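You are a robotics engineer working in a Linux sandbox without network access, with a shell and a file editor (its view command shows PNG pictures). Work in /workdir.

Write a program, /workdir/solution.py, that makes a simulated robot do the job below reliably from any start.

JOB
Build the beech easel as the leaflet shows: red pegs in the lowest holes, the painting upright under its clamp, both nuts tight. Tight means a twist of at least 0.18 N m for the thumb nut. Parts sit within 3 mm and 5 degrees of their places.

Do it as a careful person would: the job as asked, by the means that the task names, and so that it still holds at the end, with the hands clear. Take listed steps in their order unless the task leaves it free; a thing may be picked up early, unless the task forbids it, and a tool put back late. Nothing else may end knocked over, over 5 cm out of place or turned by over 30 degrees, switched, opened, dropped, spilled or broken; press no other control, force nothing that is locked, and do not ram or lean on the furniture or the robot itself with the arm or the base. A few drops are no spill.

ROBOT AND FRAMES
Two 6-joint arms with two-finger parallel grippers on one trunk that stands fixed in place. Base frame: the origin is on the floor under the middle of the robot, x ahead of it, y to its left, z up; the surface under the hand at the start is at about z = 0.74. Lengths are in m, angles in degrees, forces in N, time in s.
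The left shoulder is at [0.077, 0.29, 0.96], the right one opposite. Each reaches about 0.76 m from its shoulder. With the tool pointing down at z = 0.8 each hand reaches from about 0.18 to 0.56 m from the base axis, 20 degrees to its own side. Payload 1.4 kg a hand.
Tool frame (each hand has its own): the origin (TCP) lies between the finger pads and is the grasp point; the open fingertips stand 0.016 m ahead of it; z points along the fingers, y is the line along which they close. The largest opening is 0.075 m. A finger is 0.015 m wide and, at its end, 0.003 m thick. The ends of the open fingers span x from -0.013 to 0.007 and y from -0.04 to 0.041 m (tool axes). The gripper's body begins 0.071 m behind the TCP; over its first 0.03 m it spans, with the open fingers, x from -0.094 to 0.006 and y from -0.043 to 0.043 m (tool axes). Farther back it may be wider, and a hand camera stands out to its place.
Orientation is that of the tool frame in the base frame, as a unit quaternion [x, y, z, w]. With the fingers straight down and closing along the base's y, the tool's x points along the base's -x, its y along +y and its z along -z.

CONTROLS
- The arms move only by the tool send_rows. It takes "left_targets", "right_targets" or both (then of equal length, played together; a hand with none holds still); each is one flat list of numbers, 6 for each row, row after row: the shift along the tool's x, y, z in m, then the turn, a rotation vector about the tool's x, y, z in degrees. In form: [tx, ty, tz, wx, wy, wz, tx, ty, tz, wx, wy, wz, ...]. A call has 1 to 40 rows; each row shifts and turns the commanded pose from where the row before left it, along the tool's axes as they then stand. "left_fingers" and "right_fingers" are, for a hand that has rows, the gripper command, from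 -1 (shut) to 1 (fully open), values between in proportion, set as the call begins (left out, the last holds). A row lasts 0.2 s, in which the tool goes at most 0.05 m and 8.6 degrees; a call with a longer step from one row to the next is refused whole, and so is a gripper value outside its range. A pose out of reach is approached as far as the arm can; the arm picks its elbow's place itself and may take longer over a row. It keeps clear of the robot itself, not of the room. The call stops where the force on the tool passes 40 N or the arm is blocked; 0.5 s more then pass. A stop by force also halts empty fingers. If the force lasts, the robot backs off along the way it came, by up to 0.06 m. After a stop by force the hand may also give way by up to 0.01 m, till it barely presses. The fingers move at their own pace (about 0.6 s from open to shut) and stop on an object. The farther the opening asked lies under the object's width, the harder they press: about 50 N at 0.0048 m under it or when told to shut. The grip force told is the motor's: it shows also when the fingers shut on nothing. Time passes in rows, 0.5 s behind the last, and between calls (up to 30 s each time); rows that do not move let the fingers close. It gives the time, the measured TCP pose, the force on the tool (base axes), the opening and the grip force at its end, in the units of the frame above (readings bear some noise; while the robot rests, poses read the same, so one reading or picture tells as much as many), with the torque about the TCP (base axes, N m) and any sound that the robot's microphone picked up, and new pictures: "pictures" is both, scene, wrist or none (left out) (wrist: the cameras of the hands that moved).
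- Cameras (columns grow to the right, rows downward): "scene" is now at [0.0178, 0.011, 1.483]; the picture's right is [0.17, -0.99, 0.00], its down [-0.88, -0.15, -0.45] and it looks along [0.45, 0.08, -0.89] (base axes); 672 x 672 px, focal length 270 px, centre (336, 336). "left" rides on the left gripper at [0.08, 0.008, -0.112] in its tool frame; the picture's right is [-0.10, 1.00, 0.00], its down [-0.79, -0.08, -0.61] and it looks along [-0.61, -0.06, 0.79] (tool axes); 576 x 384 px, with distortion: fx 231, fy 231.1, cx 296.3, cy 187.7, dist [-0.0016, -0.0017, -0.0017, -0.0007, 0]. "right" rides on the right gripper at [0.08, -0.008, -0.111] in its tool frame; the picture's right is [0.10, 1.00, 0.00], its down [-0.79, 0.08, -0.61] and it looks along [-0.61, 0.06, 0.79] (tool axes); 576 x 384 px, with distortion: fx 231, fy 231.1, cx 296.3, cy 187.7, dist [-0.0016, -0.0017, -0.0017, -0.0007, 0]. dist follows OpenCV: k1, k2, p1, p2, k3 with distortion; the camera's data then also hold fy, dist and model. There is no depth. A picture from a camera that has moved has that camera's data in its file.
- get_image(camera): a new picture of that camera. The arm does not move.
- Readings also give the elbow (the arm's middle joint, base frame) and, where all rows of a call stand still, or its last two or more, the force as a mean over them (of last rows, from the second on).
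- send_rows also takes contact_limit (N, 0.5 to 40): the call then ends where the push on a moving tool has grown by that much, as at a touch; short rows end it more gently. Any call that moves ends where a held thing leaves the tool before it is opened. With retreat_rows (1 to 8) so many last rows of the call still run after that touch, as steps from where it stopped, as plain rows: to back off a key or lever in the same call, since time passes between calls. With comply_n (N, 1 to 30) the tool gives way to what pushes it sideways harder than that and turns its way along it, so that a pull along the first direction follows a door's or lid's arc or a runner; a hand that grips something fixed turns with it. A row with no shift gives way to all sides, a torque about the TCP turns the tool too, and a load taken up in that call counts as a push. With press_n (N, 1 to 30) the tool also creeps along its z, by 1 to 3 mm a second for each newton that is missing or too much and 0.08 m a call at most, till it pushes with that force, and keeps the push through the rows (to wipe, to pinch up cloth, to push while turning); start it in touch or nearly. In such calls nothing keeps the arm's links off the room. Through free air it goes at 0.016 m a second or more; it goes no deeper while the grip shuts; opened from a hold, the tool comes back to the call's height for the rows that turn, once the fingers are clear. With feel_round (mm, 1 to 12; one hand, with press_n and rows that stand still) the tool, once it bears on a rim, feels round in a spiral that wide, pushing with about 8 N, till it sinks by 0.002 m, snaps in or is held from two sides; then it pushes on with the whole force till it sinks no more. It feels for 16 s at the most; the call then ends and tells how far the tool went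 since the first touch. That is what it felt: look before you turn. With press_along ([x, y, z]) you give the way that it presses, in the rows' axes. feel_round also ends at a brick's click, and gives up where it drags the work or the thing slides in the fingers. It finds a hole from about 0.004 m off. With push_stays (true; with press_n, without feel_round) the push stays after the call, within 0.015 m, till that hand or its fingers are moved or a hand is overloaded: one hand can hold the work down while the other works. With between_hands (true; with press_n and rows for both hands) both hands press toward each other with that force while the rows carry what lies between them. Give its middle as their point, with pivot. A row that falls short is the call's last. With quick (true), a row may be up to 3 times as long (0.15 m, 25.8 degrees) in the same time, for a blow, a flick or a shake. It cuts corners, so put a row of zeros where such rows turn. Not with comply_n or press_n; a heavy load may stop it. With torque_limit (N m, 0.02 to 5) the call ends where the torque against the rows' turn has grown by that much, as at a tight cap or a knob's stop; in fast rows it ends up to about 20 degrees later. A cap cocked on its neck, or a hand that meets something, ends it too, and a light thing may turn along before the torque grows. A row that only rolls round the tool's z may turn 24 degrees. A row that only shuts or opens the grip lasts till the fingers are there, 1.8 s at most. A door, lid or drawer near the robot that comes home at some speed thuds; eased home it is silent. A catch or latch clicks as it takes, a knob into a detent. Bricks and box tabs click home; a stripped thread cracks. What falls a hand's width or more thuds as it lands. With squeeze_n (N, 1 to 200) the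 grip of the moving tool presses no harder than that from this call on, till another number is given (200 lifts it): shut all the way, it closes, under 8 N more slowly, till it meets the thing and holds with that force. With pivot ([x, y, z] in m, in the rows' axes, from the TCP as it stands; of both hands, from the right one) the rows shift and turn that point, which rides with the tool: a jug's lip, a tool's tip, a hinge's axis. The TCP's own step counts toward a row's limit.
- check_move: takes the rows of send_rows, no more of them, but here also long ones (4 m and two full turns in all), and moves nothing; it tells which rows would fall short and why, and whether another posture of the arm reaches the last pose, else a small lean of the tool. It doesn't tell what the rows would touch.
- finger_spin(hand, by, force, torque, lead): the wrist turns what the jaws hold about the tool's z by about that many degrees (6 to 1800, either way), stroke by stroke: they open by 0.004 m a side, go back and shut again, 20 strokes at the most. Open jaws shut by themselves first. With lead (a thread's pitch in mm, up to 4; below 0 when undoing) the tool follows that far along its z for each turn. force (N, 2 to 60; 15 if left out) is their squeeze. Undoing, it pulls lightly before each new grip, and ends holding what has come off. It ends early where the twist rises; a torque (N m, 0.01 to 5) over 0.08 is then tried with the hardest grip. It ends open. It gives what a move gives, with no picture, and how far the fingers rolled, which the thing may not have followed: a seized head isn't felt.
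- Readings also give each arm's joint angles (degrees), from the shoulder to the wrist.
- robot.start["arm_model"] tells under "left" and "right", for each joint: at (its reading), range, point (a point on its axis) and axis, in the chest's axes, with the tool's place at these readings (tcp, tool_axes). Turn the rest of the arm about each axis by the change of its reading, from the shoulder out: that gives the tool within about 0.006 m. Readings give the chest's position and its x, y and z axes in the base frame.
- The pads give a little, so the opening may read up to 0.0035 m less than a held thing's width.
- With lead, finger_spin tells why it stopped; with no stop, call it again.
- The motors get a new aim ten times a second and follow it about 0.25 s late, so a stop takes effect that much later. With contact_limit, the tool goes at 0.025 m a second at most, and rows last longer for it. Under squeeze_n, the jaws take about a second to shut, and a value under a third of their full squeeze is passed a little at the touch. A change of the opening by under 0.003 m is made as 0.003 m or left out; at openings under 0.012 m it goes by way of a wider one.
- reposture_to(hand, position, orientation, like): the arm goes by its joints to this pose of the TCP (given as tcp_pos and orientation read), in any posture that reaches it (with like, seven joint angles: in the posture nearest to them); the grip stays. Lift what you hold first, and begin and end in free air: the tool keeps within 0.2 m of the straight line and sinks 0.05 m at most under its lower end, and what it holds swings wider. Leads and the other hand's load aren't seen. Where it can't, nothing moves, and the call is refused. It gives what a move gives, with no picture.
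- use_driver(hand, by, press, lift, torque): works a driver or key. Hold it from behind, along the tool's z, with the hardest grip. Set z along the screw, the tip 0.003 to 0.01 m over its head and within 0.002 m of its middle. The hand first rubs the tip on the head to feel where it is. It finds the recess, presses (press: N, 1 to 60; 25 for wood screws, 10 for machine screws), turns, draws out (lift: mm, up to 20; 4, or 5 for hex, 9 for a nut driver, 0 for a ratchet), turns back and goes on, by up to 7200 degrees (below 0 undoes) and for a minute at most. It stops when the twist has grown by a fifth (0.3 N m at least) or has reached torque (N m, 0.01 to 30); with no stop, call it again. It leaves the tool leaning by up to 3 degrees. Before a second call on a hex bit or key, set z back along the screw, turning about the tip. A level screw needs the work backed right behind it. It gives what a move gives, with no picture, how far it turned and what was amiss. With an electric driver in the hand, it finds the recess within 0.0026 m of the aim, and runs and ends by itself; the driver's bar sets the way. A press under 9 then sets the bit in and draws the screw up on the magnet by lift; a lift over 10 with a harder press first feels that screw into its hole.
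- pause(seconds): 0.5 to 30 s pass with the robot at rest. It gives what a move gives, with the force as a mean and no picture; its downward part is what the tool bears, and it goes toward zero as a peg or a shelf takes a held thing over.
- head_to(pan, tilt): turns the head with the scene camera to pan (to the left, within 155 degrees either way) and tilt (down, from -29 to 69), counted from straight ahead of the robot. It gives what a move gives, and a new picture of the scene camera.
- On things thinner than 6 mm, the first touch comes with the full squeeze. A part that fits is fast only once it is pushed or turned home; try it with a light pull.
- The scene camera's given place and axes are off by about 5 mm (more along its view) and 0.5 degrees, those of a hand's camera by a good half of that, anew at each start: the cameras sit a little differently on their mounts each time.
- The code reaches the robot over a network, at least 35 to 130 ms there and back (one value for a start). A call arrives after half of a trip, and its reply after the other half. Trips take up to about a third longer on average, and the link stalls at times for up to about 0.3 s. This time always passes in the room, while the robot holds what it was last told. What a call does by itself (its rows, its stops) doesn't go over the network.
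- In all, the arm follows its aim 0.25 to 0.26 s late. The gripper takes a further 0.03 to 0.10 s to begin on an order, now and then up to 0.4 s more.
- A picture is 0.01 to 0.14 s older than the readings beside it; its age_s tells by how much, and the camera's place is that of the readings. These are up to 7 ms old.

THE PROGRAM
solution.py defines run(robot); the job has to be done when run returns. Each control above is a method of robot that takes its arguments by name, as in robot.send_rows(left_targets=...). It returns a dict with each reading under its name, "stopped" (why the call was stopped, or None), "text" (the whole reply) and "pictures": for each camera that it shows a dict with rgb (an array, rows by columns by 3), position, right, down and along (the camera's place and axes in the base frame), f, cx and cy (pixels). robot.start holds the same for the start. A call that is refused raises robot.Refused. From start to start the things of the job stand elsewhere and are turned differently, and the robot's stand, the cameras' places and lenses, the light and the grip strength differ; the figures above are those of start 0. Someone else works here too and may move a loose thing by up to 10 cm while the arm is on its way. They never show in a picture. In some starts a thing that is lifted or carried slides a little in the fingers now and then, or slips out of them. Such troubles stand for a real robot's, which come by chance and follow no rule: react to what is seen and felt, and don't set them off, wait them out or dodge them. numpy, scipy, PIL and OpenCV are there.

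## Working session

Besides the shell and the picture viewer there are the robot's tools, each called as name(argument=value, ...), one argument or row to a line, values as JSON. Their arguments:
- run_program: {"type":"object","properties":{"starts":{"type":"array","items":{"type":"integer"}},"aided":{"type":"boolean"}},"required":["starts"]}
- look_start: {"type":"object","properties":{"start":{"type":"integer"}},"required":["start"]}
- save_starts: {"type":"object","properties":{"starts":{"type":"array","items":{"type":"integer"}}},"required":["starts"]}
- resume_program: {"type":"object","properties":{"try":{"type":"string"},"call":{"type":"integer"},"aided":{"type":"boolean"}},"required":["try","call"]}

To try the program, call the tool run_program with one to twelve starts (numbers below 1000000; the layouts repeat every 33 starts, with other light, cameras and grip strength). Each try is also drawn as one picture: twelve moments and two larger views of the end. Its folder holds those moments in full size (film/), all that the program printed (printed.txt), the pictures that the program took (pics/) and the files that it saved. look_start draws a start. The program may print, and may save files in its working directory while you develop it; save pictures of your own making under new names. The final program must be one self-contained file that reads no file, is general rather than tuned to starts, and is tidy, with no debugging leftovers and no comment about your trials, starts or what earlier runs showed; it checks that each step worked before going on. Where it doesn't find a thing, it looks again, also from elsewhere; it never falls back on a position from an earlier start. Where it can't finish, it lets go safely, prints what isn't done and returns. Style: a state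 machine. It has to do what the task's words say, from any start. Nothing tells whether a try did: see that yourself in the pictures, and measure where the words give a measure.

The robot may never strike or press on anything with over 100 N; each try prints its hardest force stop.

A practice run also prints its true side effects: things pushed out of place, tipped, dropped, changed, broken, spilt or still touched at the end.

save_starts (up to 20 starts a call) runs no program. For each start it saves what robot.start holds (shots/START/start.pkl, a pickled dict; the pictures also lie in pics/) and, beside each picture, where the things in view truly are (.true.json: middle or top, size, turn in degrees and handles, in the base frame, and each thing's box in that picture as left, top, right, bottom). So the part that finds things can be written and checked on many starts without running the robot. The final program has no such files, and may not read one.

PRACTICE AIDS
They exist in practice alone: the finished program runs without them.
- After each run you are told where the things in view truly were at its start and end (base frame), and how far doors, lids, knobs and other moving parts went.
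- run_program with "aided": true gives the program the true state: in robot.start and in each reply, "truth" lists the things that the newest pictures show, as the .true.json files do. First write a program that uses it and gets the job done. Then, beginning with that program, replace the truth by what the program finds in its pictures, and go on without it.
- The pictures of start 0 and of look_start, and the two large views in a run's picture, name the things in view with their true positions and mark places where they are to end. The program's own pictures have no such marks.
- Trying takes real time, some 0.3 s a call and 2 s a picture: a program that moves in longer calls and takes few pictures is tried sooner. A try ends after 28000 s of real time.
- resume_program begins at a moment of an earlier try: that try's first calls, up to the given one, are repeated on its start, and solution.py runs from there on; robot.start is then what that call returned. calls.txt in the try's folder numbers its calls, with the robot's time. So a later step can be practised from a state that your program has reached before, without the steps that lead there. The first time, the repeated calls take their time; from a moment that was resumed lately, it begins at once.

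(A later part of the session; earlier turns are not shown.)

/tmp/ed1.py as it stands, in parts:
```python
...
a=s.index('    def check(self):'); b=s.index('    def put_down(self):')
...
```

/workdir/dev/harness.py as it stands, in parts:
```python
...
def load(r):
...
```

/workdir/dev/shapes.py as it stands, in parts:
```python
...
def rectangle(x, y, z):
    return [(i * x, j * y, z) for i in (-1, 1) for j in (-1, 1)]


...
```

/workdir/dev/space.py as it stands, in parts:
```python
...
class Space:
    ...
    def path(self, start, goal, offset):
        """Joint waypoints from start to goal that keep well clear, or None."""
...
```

run_program(
  starts=[93,101,102,73,74,75,76,77,82,85,88,90],
  aided=false,
)

```text
start 93: the program ran to its end; ended at 3451 s after 1415 calls; force stops 0; side effects: none; picture: runs/051_start93/film.png
truly, at the start (base frame, m): easel sill middle [0.589, -0.053, 0.754], turned -6.0 degrees; easel foot middle [0.591, -0.14, 0.754], turned -104.0 degrees; easel foot middle [0.54, 0.147, 0.754], turned 90.0 degrees; dipper rail middle [0.378, 0.006, 0.754], turned 20.0 degrees; dipper cup middle [0.371, -0.403, 0.757], turned -95.0 degrees; easel upright middle [0.541, 0.192, 0.752], turned -87.0 degrees; ledge peg middle [0.453, 0.101, 0.748], turned -66.0 degrees; easel upright middle [0.586, 0.265, 0.752], turned -80.0 degrees; ledge peg middle [0.329, 0.241, 0.748], turned -118.0 degrees; easel ledge middle [0.613, 0.033, 0.751], turned -171.0 degrees; small canvas painting middle [0.564, 0.364, 0.79], turned -35.0 degrees; canvas clamp middle [0.392, -0.257, 0.751], turned 168.0 degrees; head rail middle [0.403, 0.382, 0.746], turned -133.0 degrees; thumb nut middle [0.368, -0.159, 0.749], turned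 61.0 degrees; thumb nut middle [0.349, -0.101, 0.749], turned 164.0 degrees
truly, at the end (base frame, m): easel sill middle [0.465, -0.173, 0.754], turned -48.0 degrees; easel foot middle [0.388, -0.167, 0.754], turned -48.0 degrees; easel foot middle [0.464, -0.249, 0.754], turned -48.0 degrees; dipper rail middle [0.364, -0.264, 0.757], turned -48.0 degrees; dipper cup middle [0.358, -0.27, 0.772], turned 39.0 degrees; easel upright middle [0.401, -0.155, 0.868], turned -49.0 degrees; easel upright middle [0.476, -0.238, 0.868], turned -49.0 degrees; ledge peg middle [0.394, -0.162, 0.79], turned -50.0 degrees; easel ledge middle [0.431, -0.203, 0.809], turned -48.0 degrees; small canvas painting middle [0.422, -0.21, 0.863], turned -48.0 degrees; canvas clamp middle [0.431, -0.203, 0.918], turned -48.0 degrees; head rail middle [0.439, -0.196, 0.974], turned 133.0 degrees; thumb nut middle [0.476, -0.238, 0.989], turned 2.0 degrees; thumb nut middle [0.401, -0.155, 0.989], turned -124.0 degrees
Done: the easel is built.

start 101: the program ran to its end; ended at 2119 s after 418 calls; force stops 0; side effects: ea clamp on the floor; picture: runs/051_start101/film.png
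truly, at the start (base frame, m): easel sill middle [0.667, -0.086, 0.754], turned 103.0 degrees; easel foot middle [0.543, 0.064, 0.754], turned -77.0 degrees; easel foot middle [0.528, -0.103, 0.754], turned -16.0 degrees; dipper rail middle [0.415, -0.105, 0.754], turned -83.0 degrees; dipper cup middle [0.473, -0.386, 0.757], turned -108.0 degrees; easel upright middle [0.602, 0.128, 0.752], turned -87.0 degrees; ledge peg middle [0.407, 0.046, 0.748], turned -115.0 degrees; easel upright middle [0.536, 0.182, 0.752], turned -91.0 degrees; ledge peg middle [0.394, 0.095, 0.748], turned -66.0 degrees; easel ledge middle [0.481, -0.257, 0.751], turned -169.0 degrees; small canvas painting middle [0.653, 0.321, 0.79], turned -17.0 degrees; canvas clamp middle [0.59, -0.369, 0.751], turned 175.0 degrees; head rail middle [0.597, 0.244, 0.746], turned -174.0 degrees; thumb nut middle [0.398, -0.365, 0.749], turned 171.0 degrees; thumb nut middle [0.566, -0.456, 0.749], turned -68.0 degrees
truly, at the end (base frame, m): 
Trouble: the fingers do not get round the clamp.
Trouble: the clamp is not to be seen.
Trouble: the clamp is not to be seen.
Trouble: the clamp is not to be seen.
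Trouble: the clamp is not to be seen.
Trouble: the clamp is not to be seen.
Trouble: the clamp is not to be seen.
Trouble: the clamp is not to be seen.
Trouble: the clamp is not to be seen.
Trouble: the clamp is not to be seen.
Trouble: the clamp is not to be seen.
Trouble: the clamp is not to be seen.
Trouble: the clamp is not to be seen.
Trouble: the clamp is not to be seen.
Trouble: the clamp is not to be seen.
Trouble: the clamp is not to be seen.
Not done: sill, foot, foot, dipper rail, upright, upright, peg, peg, ledge, painting, clamp, head rail, nut, nut, cup.

start 102: the program ran to its end; ended at 2938 s after 1137 calls; force stops 0; side effects: none; picture: runs/051_start102/film.png
truly, at the start (base frame, m): easel sill middle [0.44, -0.037, 0.754], turned -166.0 degrees; easel foot middle [0.417, 0.198, 0.754], turned 78.0 degrees; easel foot middle [0.559, -0.313, 0.754], turned 145.0 degrees; dipper rail middle [0.359, 0.067, 0.754], turned 180.0 degrees; dipper cup middle [0.324, -0.288, 0.757], turned -111.0 degrees; easel upright middle [0.47, 0.133, 0.752], turned -91.0 degrees; ledge peg middle [0.25, 0.169, 0.748], turned -83.0 degrees; easel upright middle [0.528, 0.314, 0.752], turned -74.0 degrees; ledge peg middle [0.238, 0.206, 0.748], turned -86.0 degrees; easel ledge middle [0.434, -0.171, 0.751], turned 0.0 degrees; small canvas painting middle [0.44, 0.409, 0.79], turned -25.0 degrees; canvas clamp middle [0.431, -0.337, 0.751], turned -93.0 degrees; head rail middle [0.591, 0.497, 0.746], turned 162.0 degrees; thumb nut middle [0.261, -0.113, 0.749], turned -136.0 degrees; thumb nut middle [0.281, -0.232, 0.749], turned -82.0 degrees; leaflet middle [0.749, -0.033, 0.873], turned -89.0 degrees
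truly, at the end (base frame, m): easel sill middle [0.446, -0.173, 0.754], turned 140.0 degrees; easel foot middle [0.455, -0.25, 0.754], turned -39.0 degrees; easel foot middle [0.37, -0.178, 0.754], turned -39.0 degrees; dipper rail middle [0.359, -0.279, 0.758], turned -40.0 degrees; dipper cup middle [0.235, -0.298, 0.757], turned -110.0 degrees; easel upright middle [0.381, -0.165, 0.868], turned -41.0 degrees; ledge peg middle [0.46, -0.245, 0.79], turned -37.0 degrees; easel upright middle [0.466, -0.237, 0.868], turned -40.0 degrees; easel ledge middle [0.417, -0.209, 0.809], turned -40.0 degrees; small canvas painting middle [0.41, -0.219, 0.863], turned -40.0 degrees; canvas clamp middle [0.417, -0.209, 0.918], turned -40.0 degrees; head rail middle [0.423, -0.201, 0.974], turned 141.0 degrees; thumb nut middle [0.53, -0.186, 0.749], turned 60.0 degrees; thumb nut middle [0.38, -0.165, 0.989], turned -152.0 degrees
Trouble: the right arm stopped: stopped in row 5 (right hand): the held thing left the tool; the commanded pose is now the measured one.
Trouble: the right arm stopped: stopped in row 5 (right hand): the held thing left the tool; the commanded pose is now the measured one.
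Trouble: the left arm stopped: stopped in row 7 (left hand): the held thing left the tool; the commanded pose is now the measured one.
Trouble: the right arm stopped: stopped in row 5 (right hand): the held thing left the tool; the commanded pose is now the measured one.
Trouble: the nut is not on its stud.
Trouble: no way to take the nut.
Trouble: no way to take the nut.
Trouble: no way to take the nut.
Trouble: no way to take the nut.
Trouble: no way to take the nut.
Trouble: no way to take the nut.
Trouble: no way to take the nut.
Trouble: no way to take the nut.
Trouble: no way to take the nut.
Trouble: no way to take the nut.
Trouble: no way to take the nut.
Not done: nut, cup.

start 73: the program ran to its end; ended at 3145 s after 1248 calls; force stops 0; side effects: none; picture: runs/051_start73/film.png
truly, at the start (base frame, m): easel sill middle [0.569, -0.083, 0.754], turned 28.0 degrees; easel foot middle [0.493, 0.086, 0.754], turned 102.0 degrees; easel foot middle [0.373, -0.103, 0.754], turned 91.0 degrees; dipper rail middle [0.37, -0.006, 0.754], turned -3.0 degrees; dipper cup middle [0.486, -0.183, 0.757], turned 88.0 degrees; easel upright middle [0.495, 0.146, 0.752], turned -89.0 degrees; ledge peg middle [0.4, 0.197, 0.748], turned -71.0 degrees; easel upright middle [0.58, 0.215, 0.752], turned -76.0 degrees; ledge peg middle [0.287, 0.126, 0.748], turned -71.0 degrees; easel ledge middle [0.401, -0.241, 0.751], turned -92.0 degrees; small canvas painting middle [0.547, 0.295, 0.79], turned 7.0 degrees; canvas clamp middle [0.659, -0.414, 0.751], turned 143.0 degrees; head rail middle [0.456, 0.375, 0.746], turned 8.0 degrees; thumb nut middle [0.321, -0.397, 0.749], turned -27.0 degrees; thumb nut middle [0.6, -0.188, 0.749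], turned 144.0 degrees
truly, at the end (base frame, m): easel sill middle [0.457, -0.169, 0.754], turned -41.0 degrees; easel foot middle [0.465, -0.245, 0.754], turned -41.0 degrees; easel foot middle [0.38, -0.172, 0.754], turned -41.0 degrees; dipper rail middle [0.367, -0.272, 0.757], turned -41.0 degrees; dipper cup middle [0.362, -0.279, 0.772], turned -132.0 degrees; easel upright middle [0.392, -0.16, 0.868], turned -42.0 degrees; easel upright middle [0.476, -0.232, 0.868], turned -41.0 degrees; easel ledge middle [0.427, -0.204, 0.809], turned -41.0 degrees; small canvas painting middle [0.421, -0.216, 0.863], turned -41.0 degrees; canvas clamp middle [0.427, -0.204, 0.918], turned -41.0 degrees; head rail middle [0.434, -0.196, 0.974], turned -40.0 degrees; thumb nut middle [0.392, -0.16, 0.989], turned 78.0 degrees; thumb nut middle [0.476, -0.232, 0.989], turned 125.0 degrees
Trouble: the painting is not rightly between the fingers.
Done: the easel is built.

start 74: the program ran to its end; ended at 3282 s after 1300 calls; force stops 0; side effects: none; picture: runs/051_start74/film.png
truly, at the start (base frame, m): easel sill middle [0.548, 0.031, 0.754], turned -152.0 degrees; easel foot middle [0.446, 0.127, 0.754], turned -87.0 degrees; easel foot middle [0.467, -0.08, 0.754], turned -92.0 degrees; dipper rail middle [0.262, -0.071, 0.754], turned -111.0 degrees; dipper cup middle [0.374, 0.06, 0.757], turned 151.0 degrees; easel upright middle [0.428, 0.181, 0.752], turned -94.0 degrees; ledge peg middle [0.245, 0.12, 0.748], turned -103.0 degrees; easel upright middle [0.465, 0.238, 0.752], turned -96.0 degrees; ledge peg middle [0.315, 0.103, 0.748], turned -73.0 degrees; easel ledge middle [0.544, -0.257, 0.751], turned -6.0 degrees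; small canvas painting middle [0.522, 0.354, 0.79], turned 2.0 degrees; canvas clamp middle [0.576, -0.394, 0.751], turned -98.0 degrees; head rail middle [0.482, 0.29, 0.746], turned 2.0 degrees; thumb nut middle [0.338, -0.281, 0.749], turned 139.0 degrees; thumb nut middle [0.416, -0.146, 0.749], turned -92.0 degrees
truly, at the end (base frame, m): easel sill middle [0.455, -0.171, 0.754], turned 137.0 degrees; easel foot middle [0.46, -0.248, 0.754], turned -43.0 degrees; easel foot middle [0.378, -0.172, 0.754], turned -43.0 degrees; dipper rail middle [0.362, -0.272, 0.757], turned -43.0 degrees; dipper cup middle [0.357, -0.278, 0.772], turned 97.0 degrees; easel upright middle [0.39, -0.16, 0.868], turned -43.0 degrees; easel upright middle [0.471, -0.235, 0.868], turned -44.0 degrees; ledge peg middle [0.383, -0.167, 0.79], turned -45.0 degrees; easel ledge middle [0.424, -0.205, 0.809], turned -43.0 degrees; small canvas painting middle [0.415, -0.214, 0.863], turned -43.0 degrees; canvas clamp middle [0.424, -0.205, 0.918], turned -43.0 degrees; head rail middle [0.431, -0.198, 0.974], turned -43.0 degrees; thumb nut middle [0.39, -0.16, 0.989], turned -106.0 degrees; thumb nut middle [0.471, -0.235, 0.989], turned 32.0 degrees
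Trouble: the right arm stopped: stopped in row 5 (right hand): the held thing left the tool; the commanded pose is now the measured one.
Trouble: the right arm stopped: stopped in row 9 (right hand): the held thing left the tool; the commanded pose is now the measured one.
Done: the easel is built.

start 75: the program ran to its end; ended at 2576 s after 936 calls; force stops 0; side effects: none; picture: runs/051_start75/film.png
truly, at the start (base frame, m): easel sill middle [0.516, -0.137, 0.754], turned -114.0 degrees; easel foot middle [0.345, -0.133, 0.754], turned 2.0 degrees; easel foot middle [0.446, -0.337, 0.754], turned -90.0 degrees; dipper rail middle [0.266, -0.2, 0.754], turned 99.0 degrees; dipper cup middle [0.327, -0.469, 0.757], turned -23.0 degrees; easel upright middle [0.47, 0.027, 0.752], turned -80.0 degrees; ledge peg middle [0.28, -0.045, 0.748], turned -77.0 degrees; easel upright middle [0.456, 0.086, 0.752], turned -89.0 degrees; ledge peg middle [0.26, 0.09, 0.748], turned -112.0 degrees; easel ledge middle [0.455, -0.395, 0.751], turned 0.0 degrees; small canvas painting middle [0.539, 0.232, 0.79], turned -36.0 degrees; canvas clamp middle [0.462, -0.479, 0.751], turned -4.0 degrees; head rail middle [0.339, 0.21, 0.746], turned -171.0 degrees; thumb nut middle [0.42, -0.235, 0.749], turned 64.0 degrees; thumb nut middle [0.399, -0.569, 0.749], turned 10.0 degrees
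truly, at the end (base frame, m): easel sill middle [0.448, -0.165, 0.754], turned 147.0 degrees; easel foot middle [0.466, -0.24, 0.754], turned -33.0 degrees; easel foot middle [0.372, -0.178, 0.754], turned -33.0 degrees; dipper rail middle [0.373, -0.279, 0.757], turned -33.0 degrees; dipper cup middle [0.327, -0.469, 0.757], turned -23.0 degrees; easel upright middle [0.381, -0.165, 0.869], turned -33.0 degrees; easel upright middle [0.475, -0.226, 0.869], turned 147.0 degrees; easel ledge middle [0.422, -0.203, 0.809], turned -33.0 degrees; small canvas painting middle [0.354, -0.176, 0.863], turned -29.0 degrees; canvas clamp middle [0.422, -0.205, 0.918], turned -33.0 degrees; head rail middle [0.346, 0.197, 0.746], turned -178.0 degrees; thumb nut middle [0.546, -0.322, 0.749], turned -116.0 degrees; thumb nut middle [0.399, -0.569, 0.749], turned 10.0 degrees
Trouble: the upright is not rightly between the fingers.
Trouble: the upright is not rightly between the fingers.
Trouble: the upright is not rightly between the fingers.
Trouble: the upright is not rightly between the fingers.
Trouble: the upright is not rightly between the fingers.
Trouble: the upright is not rightly between the fingers.
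Trouble: the right arm stopped: stopped in row 5 (right hand): the held thing left the tool; the commanded pose is now the measured one.
Trouble: the right arm stopped: out of reach.
Trouble: the right arm stopped: out of reach.
Trouble: the right arm stopped: out of reach.
Trouble: the right arm stopped: out of reach.
Trouble: the right arm stopped: out of reach.
Trouble: the right arm stopped: out of reach.
Trouble: the right arm stopped: out of reach.
Trouble: the right arm stopped: out of reach.
Trouble: the right arm stopped: out of reach.
Not done: head rail, nut, nut, cup.

start 76: the program ran to its end; ended at 2940 s after 1110 calls; force stops 0; side effects: none; picture: runs/051_start76/film.png
truly, at the start (base frame, m): easel sill middle [0.52, -0.113, 0.754], turned -84.0 degrees; easel foot middle [0.345, 0.308, 0.754], turned 134.0 degrees; easel foot middle [0.596, -0.124, 0.754], turned -12.0 degrees; dipper rail middle [0.31, -0.108, 0.754], turned 101.0 degrees; dipper cup middle [0.437, -0.116, 0.757], turned 171.0 degrees; easel upright middle [0.529, 0.05, 0.752], turned -72.0 degrees; ledge peg middle [0.41, -0.066, 0.748], turned -94.0 degrees; easel upright middle [0.526, 0.131, 0.752], turned -88.0 degrees; ledge peg middle [0.326, 0.036, 0.748], turned -123.0 degrees; easel ledge middle [0.549, -0.337, 0.751], turned 20.0 degrees; small canvas painting middle [0.62, 0.289, 0.79], turned -21.0 degrees; canvas clamp middle [0.534, -0.507, 0.751], turned -119.0 degrees; head rail middle [0.574, 0.212, 0.746], turned 9.0 degrees; thumb nut middle [0.355, -0.481, 0.749], turned -47.0 degrees; thumb nut middle [0.291, -0.377, 0.749], turned 171.0 degrees
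truly, at the end (base frame, m): easel sill middle [0.464, -0.177, 0.754], turned -43.0 degrees; easel foot middle [0.468, -0.253, 0.754], turned -44.0 degrees; easel foot middle [0.387, -0.177, 0.754], turned -44.0 degrees; dipper rail middle [0.37, -0.276, 0.757], turned -43.0 degrees; dipper cup middle [0.364, -0.281, 0.772], turned -97.0 degrees; easel upright middle [0.399, -0.165, 0.868], turned -44.0 degrees; easel upright middle [0.48, -0.241, 0.868], turned -45.0 degrees; ledge peg middle [0.392, -0.171, 0.79], turned -47.0 degrees; easel ledge middle [0.432, -0.21, 0.809], turned -43.0 degrees; small canvas painting middle [0.424, -0.218, 0.863], turned -43.0 degrees; canvas clamp middle [0.433, -0.21, 0.918], turned -43.0 degrees; head rail middle [0.439, -0.202, 0.974], turned -42.0 degrees; thumb nut middle [0.399, -0.165, 0.989], turned 94.0 degrees; thumb nut middle [0.48, -0.241, 0.989], turned -77.0 degrees
Done: the easel is built.

start 77: the program ran to its end; ended at 3166 s after 1230 calls; force stops 0; side effects: none; picture: runs/051_start77/film.png
truly, at the start (base frame, m): easel sill middle [0.538, -0.124, 0.754], turned -17.0 degrees; easel foot middle [0.455, -0.033, 0.754], turned 82.0 degrees; easel foot middle [0.303, -0.49, 0.754], turned 34.0 degrees; dipper rail middle [0.245, -0.113, 0.754], turned -98.0 degrees; dipper cup middle [0.302, -0.289, 0.757], turned -159.0 degrees; easel upright middle [0.47, 0.074, 0.752], turned -90.0 degrees; ledge peg middle [0.315, 0.025, 0.748], turned -67.0 degrees; easel upright middle [0.367, 0.127, 0.752], turned -88.0 degrees; ledge peg middle [0.373, 0.021, 0.748], turned -74.0 degrees; easel ledge middle [0.522, -0.233, 0.751], turned -2.0 degrees; small canvas painting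 middle [0.496, 0.262, 0.79], turned -2.0 degrees; canvas clamp middle [0.557, -0.35, 0.751], turned -161.0 degrees; head rail middle [0.449, 0.212, 0.746], turned -8.0 degrees; thumb nut middle [0.375, -0.161, 0.749], turned -158.0 degrees; thumb nut middle [0.406, -0.088, 0.749], turned -101.0 degrees
truly, at the end (base frame, m): easel sill middle [0.474, -0.166, 0.754], turned -39.0 degrees; easel foot middle [0.483, -0.242, 0.754], turned -39.0 degrees; easel foot middle [0.397, -0.171, 0.754], turned -40.0 degrees; dipper rail middle [0.387, -0.271, 0.757], turned -40.0 degrees; dipper cup middle [0.381, -0.278, 0.772], turned -24.0 degrees; easel upright middle [0.494, -0.229, 0.868], turned -41.0 degrees; easel upright middle [0.408, -0.158, 0.868], turned -40.0 degrees; easel ledge middle [0.444, -0.201, 0.809], turned -40.0 degrees; small canvas painting middle [0.438, -0.211, 0.863], turned -40.0 degrees; canvas clamp middle [0.444, -0.201, 0.918], turned -40.0 degrees; head rail middle [0.451, -0.193, 0.974], turned -39.0 degrees; thumb nut middle [0.408, -0.158, 0.989], turned -160.0 degrees; thumb nut middle [0.494, -0.229, 0.989], turned -79.0 degrees
Trouble: the right arm stopped: stopped in row 5 (right hand): the held thing left the tool; the commanded pose is now the measured one.
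Done: the easel is built.

start 82: the program ran to its end; ended at 2993 s after 1107 calls; force stops 0; side effects: none; picture: runs/051_start82/film.png
truly, at the start (base frame, m): easel sill middle [0.429, -0.157, 0.754], turned 89.0 degrees; easel foot middle [0.453, 0.017, 0.754], turned 102.0 degrees; easel foot middle [0.288, -0.007, 0.754], turned 173.0 degrees; dipper rail middle [0.529, -0.132, 0.754], turned 63.0 degrees; dipper cup middle [0.387, -0.347, 0.757], turned -132.0 degrees; easel upright middle [0.401, 0.144, 0.752], turned -92.0 degrees; ledge peg middle [0.229, 0.093, 0.748], turned -79.0 degrees; easel upright middle [0.396, 0.185, 0.752], turned -90.0 degrees; ledge peg middle [0.214, 0.151, 0.748], turned -112.0 degrees; easel ledge middle [0.303, -0.23, 0.751], turned -24.0 degrees; small canvas painting middle [0.331, 0.345, 0.79], turned -35.0 degrees; canvas clamp middle [0.528, -0.371, 0.751], turned 131.0 degrees; head rail middle [0.475, 0.247, 0.746], turned -11.0 degrees; thumb nut middle [0.188, -0.077, 0.749], turned 108.0 degrees; thumb nut middle [0.348, -0.055, 0.749], turned -59.0 degrees
truly, at the end (base frame, m): easel sill middle [0.456, -0.156, 0.754], turned 148.0 degrees; easel foot middle [0.381, -0.171, 0.754], turned -32.0 degrees; easel foot middle [0.476, -0.231, 0.754], turned -31.0 degrees; dipper rail middle [0.385, -0.272, 0.758], turned -32.0 degrees; dipper cup middle [0.257, -0.352, 0.757], turned -133.0 degrees; easel upright middle [0.485, -0.216, 0.868], turned -32.0 degrees; easel upright middle [0.39, -0.156, 0.868], turned -32.0 degrees; easel ledge middle [0.432, -0.195, 0.809], turned -32.0 degrees; small canvas painting middle [0.426, -0.205, 0.863], turned -32.0 degrees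; canvas clamp middle [0.432, -0.195, 0.918], turned -32.0 degrees; head rail middle [0.438, -0.186, 0.974], turned 148.0 degrees; thumb nut middle [0.188, -0.077, 0.749], turned 108.0 degrees; thumb nut middle [0.39, -0.156, 0.989], turned 20.0 degrees
Trouble: the dipper rail does not go in.
Trouble: the peg is not rightly between the fingers.
Trouble: no way to take the nut.
Trouble: no way to take the nut.
Trouble: no way to take the nut.
Trouble: no way to take the nut.
Trouble: no way to take the nut.
Trouble: no way to take the nut.
Trouble: no way to take the nut.
Trouble: no way to take the nut.
Trouble: no way to take the nut.
Trouble: no way to take the nut.
Trouble: no way to take the nut.
Trouble: no way to take the nut.
Trouble: no way to take the nut.
Trouble: no way to take the nut.
Not done: nut, cup.

start 85: the program ran to its end; ended at 3205 s after 1204 calls; force stops 0; side effects: none; picture: runs/051_start85/film.png
truly, at the start (base frame, m): easel sill middle [0.684, -0.163, 0.754], turned 88.0 degrees; easel foot middle [0.637, 0.407, 0.754], turned -71.0 degrees; easel foot middle [0.317, -0.088, 0.754], turned 11.0 degrees; dipper rail middle [0.459, -0.109, 0.754], turned -22.0 degrees; dipper cup middle [0.429, 0.097, 0.757], turned 136.0 degrees; easel upright middle [0.604, 0.073, 0.752], turned -65.0 degrees; ledge peg middle [0.326, 0.087, 0.748], turned -71.0 degrees; easel upright middle [0.585, 0.177, 0.752], turned -82.0 degrees; ledge peg middle [0.385, 0.032, 0.748], turned -60.0 degrees; easel ledge middle [0.541, -0.268, 0.751], turned -2.0 degrees; small canvas painting middle [0.67, 0.271, 0.79], turned 3.0 degrees; canvas clamp middle [0.699, -0.422, 0.751], turned -93.0 degrees; head rail middle [0.418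, 0.242, 0.746], turned -6.0 degrees; thumb nut middle [0.321, -0.222, 0.749], turned -119.0 degrees; thumb nut middle [0.453, -0.389, 0.749], turned 178.0 degrees
truly, at the end (base frame, m): easel sill middle [0.459, -0.155, 0.754], turned 141.0 degrees; easel foot middle [0.468, -0.231, 0.754], turned -40.0 degrees; easel foot middle [0.381, -0.16, 0.754], turned -40.0 degrees; dipper rail middle [0.371, -0.26, 0.758], turned -39.0 degrees; dipper cup middle [0.366, -0.266, 0.773], turned 156.0 degrees; easel upright middle [0.393, -0.147, 0.868], turned -40.0 degrees; ledge peg middle [0.386, -0.155, 0.789], turned -43.0 degrees; easel upright middle [0.479, -0.218, 0.868], turned -42.0 degrees; easel ledge middle [0.429, -0.19, 0.809], turned -39.0 degrees; small canvas painting middle [0.422, -0.2, 0.863], turned -39.0 degrees; canvas clamp middle [0.429, -0.19, 0.918], turned -40.0 degrees; head rail middle [0.436, -0.183, 0.974], turned -39.0 degrees; thumb nut middle [0.479, -0.218, 0.989], turned -4.0 degrees; thumb nut middle [0.393, -0.147, 0.989], turned -37.0 degrees
Done: the easel is built.

start 88: the program ran to its end; ended at 3789 s after 1515 calls; force stops 0; side effects: none; picture: runs/051_start88/film.png
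truly, at the start (base frame, m): easel sill middle [0.486, -0.075, 0.754], turned -50.0 degrees; easel foot middle [0.441, 0.065, 0.754], turned -86.0 degrees; easel foot middle [0.237, -0.22, 0.754], turned -81.0 degrees; dipper rail middle [0.214, -0.035, 0.754], turned 72.0 degrees; dipper cup middle [0.371, -0.01, 0.757], turned 141.0 degrees; easel upright middle [0.426, 0.122, 0.752], turned -88.0 degrees; ledge peg middle [0.258, 0.092, 0.748], turned -83.0 degrees; easel upright middle [0.462, 0.209, 0.752], turned -99.0 degrees; ledge peg middle [0.294, 0.178, 0.748], turned -113.0 degrees; easel ledge middle [0.441, -0.243, 0.751], turned -4.0 degrees; small canvas painting middle [0.467, 0.316, 0.79], turned -20.0 degrees; canvas clamp middle [0.535, -0.371, 0.751], turned 140.0 degrees; head rail middle [0.256, 0.327, 0.746], turned -71.0 degrees; thumb nut middle [0.229, -0.386, 0.749], turned -172.0 degrees; thumb nut middle [0.199, -0.307, 0.749], turned -115.0 degrees; leaflet middle [0.702, -0.051, 0.873], turned -93.0 degrees
truly, at the end (base frame, m): easel sill middle [0.479, -0.153, 0.754], turned -39.0 degrees; easel foot middle [0.491, -0.23, 0.754], turned -38.0 degrees; easel foot middle [0.403, -0.16, 0.754], turned -38.0 degrees; dipper rail middle [0.395, -0.261, 0.758], turned -39.0 degrees; dipper cup middle [0.384, 0.014, 0.757], turned 128.0 degrees; easel upright middle [0.414, -0.147, 0.868], turned -38.0 degrees; easel upright middle [0.501, -0.216, 0.868], turned -38.0 degrees; easel ledge middle [0.451, -0.19, 0.809], turned -39.0 degrees; small canvas painting middle [0.444, -0.199, 0.863], turned -38.0 degrees; canvas clamp middle [0.451, -0.19, 0.918], turned -39.0 degrees; head rail middle [0.457, -0.181, 0.974], turned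 -39.0 degrees; thumb nut middle [0.414, -0.147, 0.989], turned -107.0 degrees; thumb nut middle [0.501, -0.216, 0.991], turned -137.0 degrees
Trouble: the right arm cannot reach there.
Trouble: the nut is not on its stud.
Trouble: the right arm cannot reach there.
Trouble: the right arm cannot reach there.
Trouble: the right arm cannot reach there.
Trouble: no way to take the cup.
Trouble: no way to take the cup.
Trouble: no way to take the cup.
Trouble: no way to take the cup.
Trouble: no way to take the cup.
Trouble: no way to take the cup.
Trouble: no way to take the cup.
Trouble: no way to take the cup.
Trouble: no way to take the cup.
Trouble: no way to take the cup.
Trouble: no way to take the cup.
Not done: cup, nut (does not sit right).

start 90: the program ran to its end; ended at 3819 s after 1428 calls; force stops 0; side effects: none; picture: runs/051_start90/film.png
truly, at the start (base frame, m): easel sill middle [0.579, -0.109, 0.754], turned -62.0 degrees; easel foot middle [0.481, 0.131, 0.754], turned -91.0 degrees; easel foot middle [0.484, -0.449, 0.754], turned 71.0 degrees; dipper rail middle [0.314, 0.014, 0.754], turned -94.0 degrees; dipper cup middle [0.29, -0.237, 0.757], turned -132.0 degrees; easel upright middle [0.495, 0.19, 0.752], turned -88.0 degrees; ledge peg middle [0.354, 0.133, 0.748], turned -66.0 degrees; easel upright middle [0.55, 0.276, 0.752], turned -94.0 degrees; ledge peg middle [0.435, 0.064, 0.748], turned -62.0 degrees; easel ledge middle [0.551, -0.254, 0.751], turned -1.0 degrees; small canvas painting middle [0.518, 0.403, 0.79], turned -17.0 degrees; canvas clamp middle [0.424, -0.13, 0.751], turned -63.0 degrees; head rail middle [0.322, 0.31, 0.746], turned -43.0 degrees; thumb nut middle [0.667, -0.345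, 0.749], turned 109.0 degrees; thumb nut middle [0.412, -0.33, 0.749], turned -62.0 degrees
truly, at the end (base frame, m): easel sill middle [0.505, -0.117, 0.754], turned -47.0 degrees; easel foot middle [0.504, -0.194, 0.754], turned -47.0 degrees; easel foot middle [0.428, -0.112, 0.754], turned -47.0 degrees; dipper rail middle [0.404, -0.21, 0.757], turned -47.0 degrees; dipper cup middle [0.398, -0.216, 0.772], turned -2.0 degrees; easel upright middle [0.44, -0.1, 0.868], turned -47.0 degrees; easel upright middle [0.516, -0.182, 0.868], turned -48.0 degrees; easel ledge middle [0.471, -0.148, 0.808], turned -47.0 degrees; small canvas painting middle [0.463, -0.157, 0.863], turned -47.0 degrees; canvas clamp middle [0.47, -0.148, 0.918], turned -47.0 degrees; head rail middle [0.478, -0.141, 0.974], turned 132.0 degrees; thumb nut middle [0.516, -0.182, 0.989], turned 121.0 degrees; thumb nut middle [0.44, -0.1, 0.989], turned 57.0 degrees
Trouble: the right arm stopped: stopped in row 14 (right hand): the held thing left the tool; the commanded pose is now the measured one.
Trouble: the foot is not rightly between the fingers.
Trouble: the right arm stopped: stopped in row 5 (right hand): the held thing left the tool; the commanded pose is now the measured one.
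Trouble: the right arm cannot reach there.
Not done: peg (may not be pushed home).
```

```bash
cd /workdir/runs; ls -la 051_start101 | head -20; ls 051_start101/pics | wc -l; head -c 1800 051_start101/calls.txt; echo; cat 051_start101/pics/011_*.json | head -c 1500; du -sh /workdir/runs; df -h /workdir | tail -1
```

```text
total 1296
drwxr-xr-x   4 agent agent    4096 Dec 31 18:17 .
drwxr-xr-x 150 agent agent    4096 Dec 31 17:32 ..
-rw-r--r--   1 agent agent    9235 Jan  1  1970 calls.txt
drwxr-xr-x   2 agent agent    4096 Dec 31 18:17 film
-rw-r--r--   1 agent agent 1096256 Jan  1  1970 film.png
drwxr-xr-x   2 agent agent   20480 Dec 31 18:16 pics
-rw-r--r--   1 agent agent     738 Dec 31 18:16 printed.txt
-rw-r--r--   1 agent agent  174005 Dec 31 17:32 solution.py
640
1 0.9 s reposture_to
2 1.7 s reposture_to
3 7.1 s send_rows
4 12.5 s send_rows
5 13.6 s head_to
6 44.8 s send_rows
7 52.8 s send_rows
8 55.8 s send_rows
9 58.9 s send_rows
10 60.7 s send_rows
11 62.2 s send_rows
12 63.6 s send_rows
13 65.2 s send_rows
14 75.6 s send_rows
15 76.8 s send_rows
16 80.3 s send_rows
17 81.5 s send_rows
18 82.6 s send_rows
19 84.6 s send_rows
20 87.3 s send_rows
21 88.3 s send_rows
22 95.5 s send_rows
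23 98.1 s send_rows
24 101.4 s send_rows
25 103.2 s send_rows
26 104.5 s send_rows
27 106.1 s send_rows
28 115.7 s send_rows
29 116.7 s send_rows
30 120.5 s send_rows
31 121.7 s send_rows
32 122.9 s send_rows
33 124.7 s send_rows
34 127.7 s send_rows
35 129.1 s send_rows
36 133.1 s send_rows
37 135.8 s send_rows
38 138.7 s send_rows
39 140.5 s send_rows
40 141.7 s send_rows
41 143.3 s send_rows
42 152.3 s send_rows
43 155.3 s send_rows
44 156.5 s send_rows
45 157.9 s send_rows
46 159.7 s send_rows
47 162.6 s send_rows
48 164.0 s send_rows
49 168.9 s send_rows
50 171.1 s send_rows
51 173.0 s send_rows
52 175.2 s send_rows
53 182.0 s send_rows
54 184.0 s send_rows
55 189.8 s send_rows
56 190.8 s head_to
57 201.2 s send_rows
58 203.7 s send_rows
59 206.0 s send_rows
60 207.5 s send_rows
61 214.1 s send_rows
62 215.9 s send_rows
63 223.1 s send_rows
64 224.1 s head_to
65 232.7 s send_rows
66 235.1 s send_rows
67 237.3 s send_rows
68 239.3 s send_rows
69 245.8 s send_rows
70 247.6 s send_rows
71 252.6 s send_rows
72 253.7 s head_to
73 265.1 s send_rows
74 268.5 s send_rows
75 274.4 s send_rows
76 279.4 s send_rows
77 281.9 s send_rows
78 284.5 s send_rows
79 287.1 s send_rows
80 289.1 s send_rows
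81 290.4 s send_rows
82 292.0 s send_rows
83 296.0 s send_rows
84 301.0 s send_rows
85 303.5 s send_rows
86 305.9 s send_rows
87 308.7 s send_rows
88 311.8 s
29G	/workdir/runs
/dev/vda        252G   30G   52G  37% /cat: '051_start101/pics/011_*.json': No such file or directory
```

View /workdir/runs/051_start101/film.png

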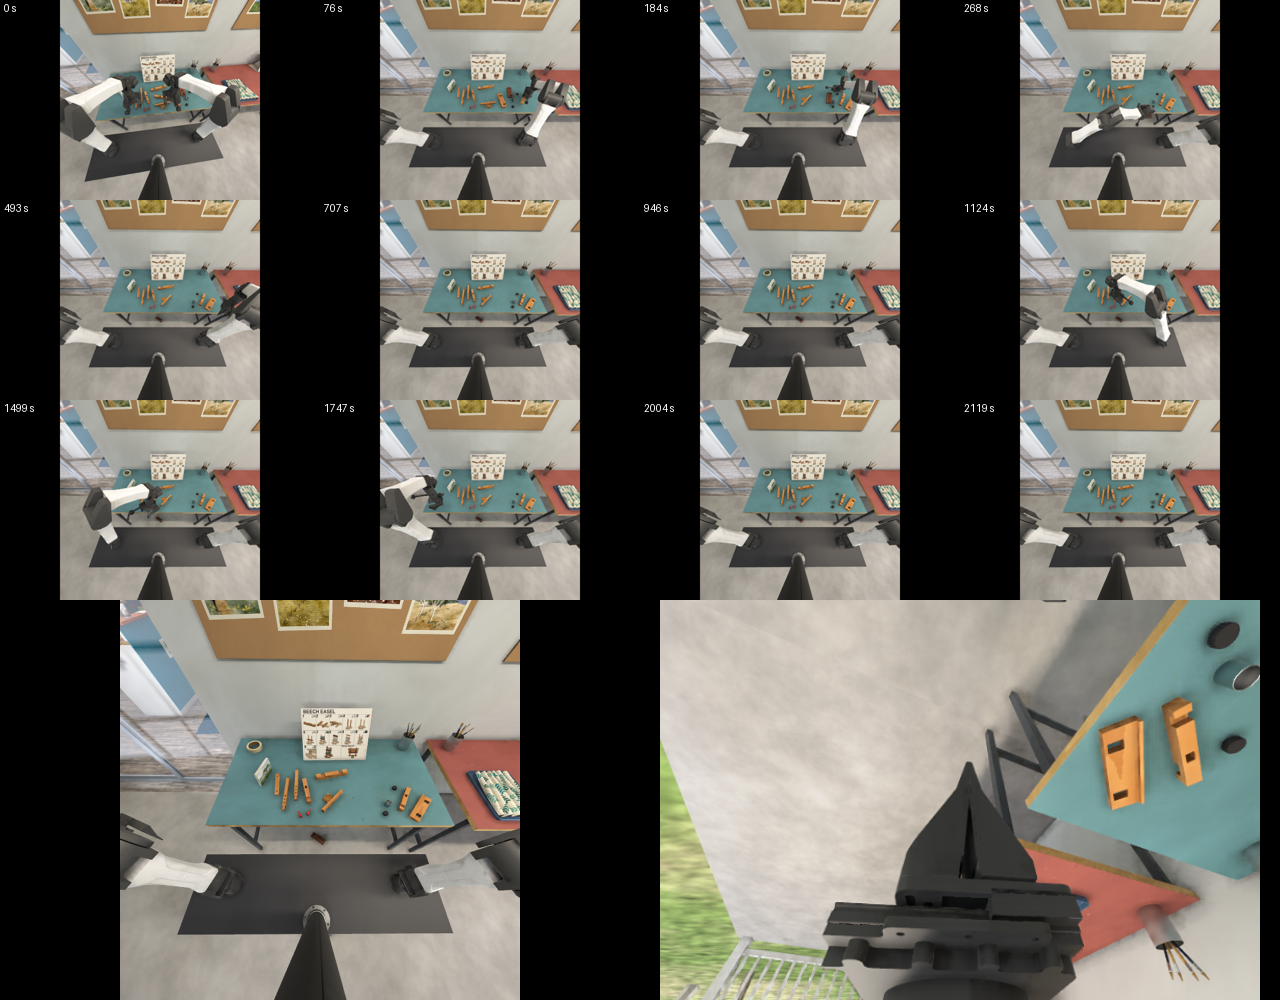

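```bash
cd /workdir; cat > dev/sheet.py <<'E'
"""sheet.py RUN a b [cams] [cols] [step]: contact sheet of a run's pictures whose numbers lie in a..b -> /tmp/a.png"""
import sys,glob,os,json,numpy as np
from PIL import Image,ImageDraw
r=sys.argv[1]; a,b=map(int,sys.argv[2:4]); cams=sys.argv[4].split(',') if len(sys.argv)>4 else ['left','right','scene']
cols=int(sys.argv[5]) if len(sys.argv)>5 else 4; step=int(sys.argv[6]) if len(sys.argv)>6 else 1
fs=sorted((int(os.path.basename(f).split('_')[0]),f) for f in glob.glob(f'/workdir/runs/{r}/pics/*.png'))
fs=[(n,f) for n,f in fs if a<=n<=b and f[:-4].split('_')[-1] in cams][::step][:24]
W=1440//cols; H=W*2//3; S=Image.new('RGB',(W*cols,H*((len(fs)+cols-1)//cols)))
for i,(n,f) in enumerate(fs):
    im=Image.open(f)
    if 'scene' in f: im=im.crop((126,170,546,450))
    im=im.resize((W,H),Image.LANCZOS); j=json.load(open(f[:-4]+'.json'))
    d=ImageDraw.Draw(im); d.rectangle((0,0,W,12),fill='black'); d.text((2,0),os.path.basename(f)[:-4]+' '+str(np.round(j.get('position',[]),2))+' t=%s'%j.get('time_s',''),fill='yellow')
    S.paste(im,(i%cols*W,i//cols*H))
S.save('/tmp/a.png'); print([n for n,f in fs])
E
ls runs/051_start101/pics | grep png | sort -n | head -70 | tr '\n' ' '; cat runs/051_start101/pics/006_scene.json | tr -d ' \n' | head -c 900; echo; python3 dev/sheet.py 051_start101 60 150
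```

```text
000_left.png 000_right.png 000_scene.png 007_scene.png 010_right.png 012_right.png 018_right.png 022_right.png 027_right.png 031_right.png 033_right.png 038_right.png 041_right.png 046_right.png 049_right.png 051_right.png 056_right.png 057_right.png 062_right.png 066_right.png 067_right.png 075_scene.png 076_right.png 078_right.png 085_scene.png 086_right.png 087_right.png 095_scene.png 097_left.png 099_left.png 107_left.png 108_left.png 122_scene.png 123_right.png 124_right.png 131_scene.png 132_right.png 133_right.png 134_right.png 135_right.png 137_right.png 138_right.png 139_right.png 140_right.png 142_right.png 144_left.png 146_left.png 147_left.png 148_left.png 149_left.png 150_left.png 151_left.png 153_left.png 154_left.png 157_scene.png 158_right.png 159_right.png 160_right.png 161_right.png 163_right.png 164_right.png 165_right.png 166_right.png 167_right.png 170_left.png 171_left.png 172_left.png 173_left.png 175_left.png 176_left.png 
[62, 66, 67, 75, 76, 78, 85, 86, 87, 95, 97, 99, 107, 108, 122, 123, 124, 131, 132, 133, 134, 135, 137, 138]cat: runs/051_start101/pics/006_scene.json: No such file or directory
```

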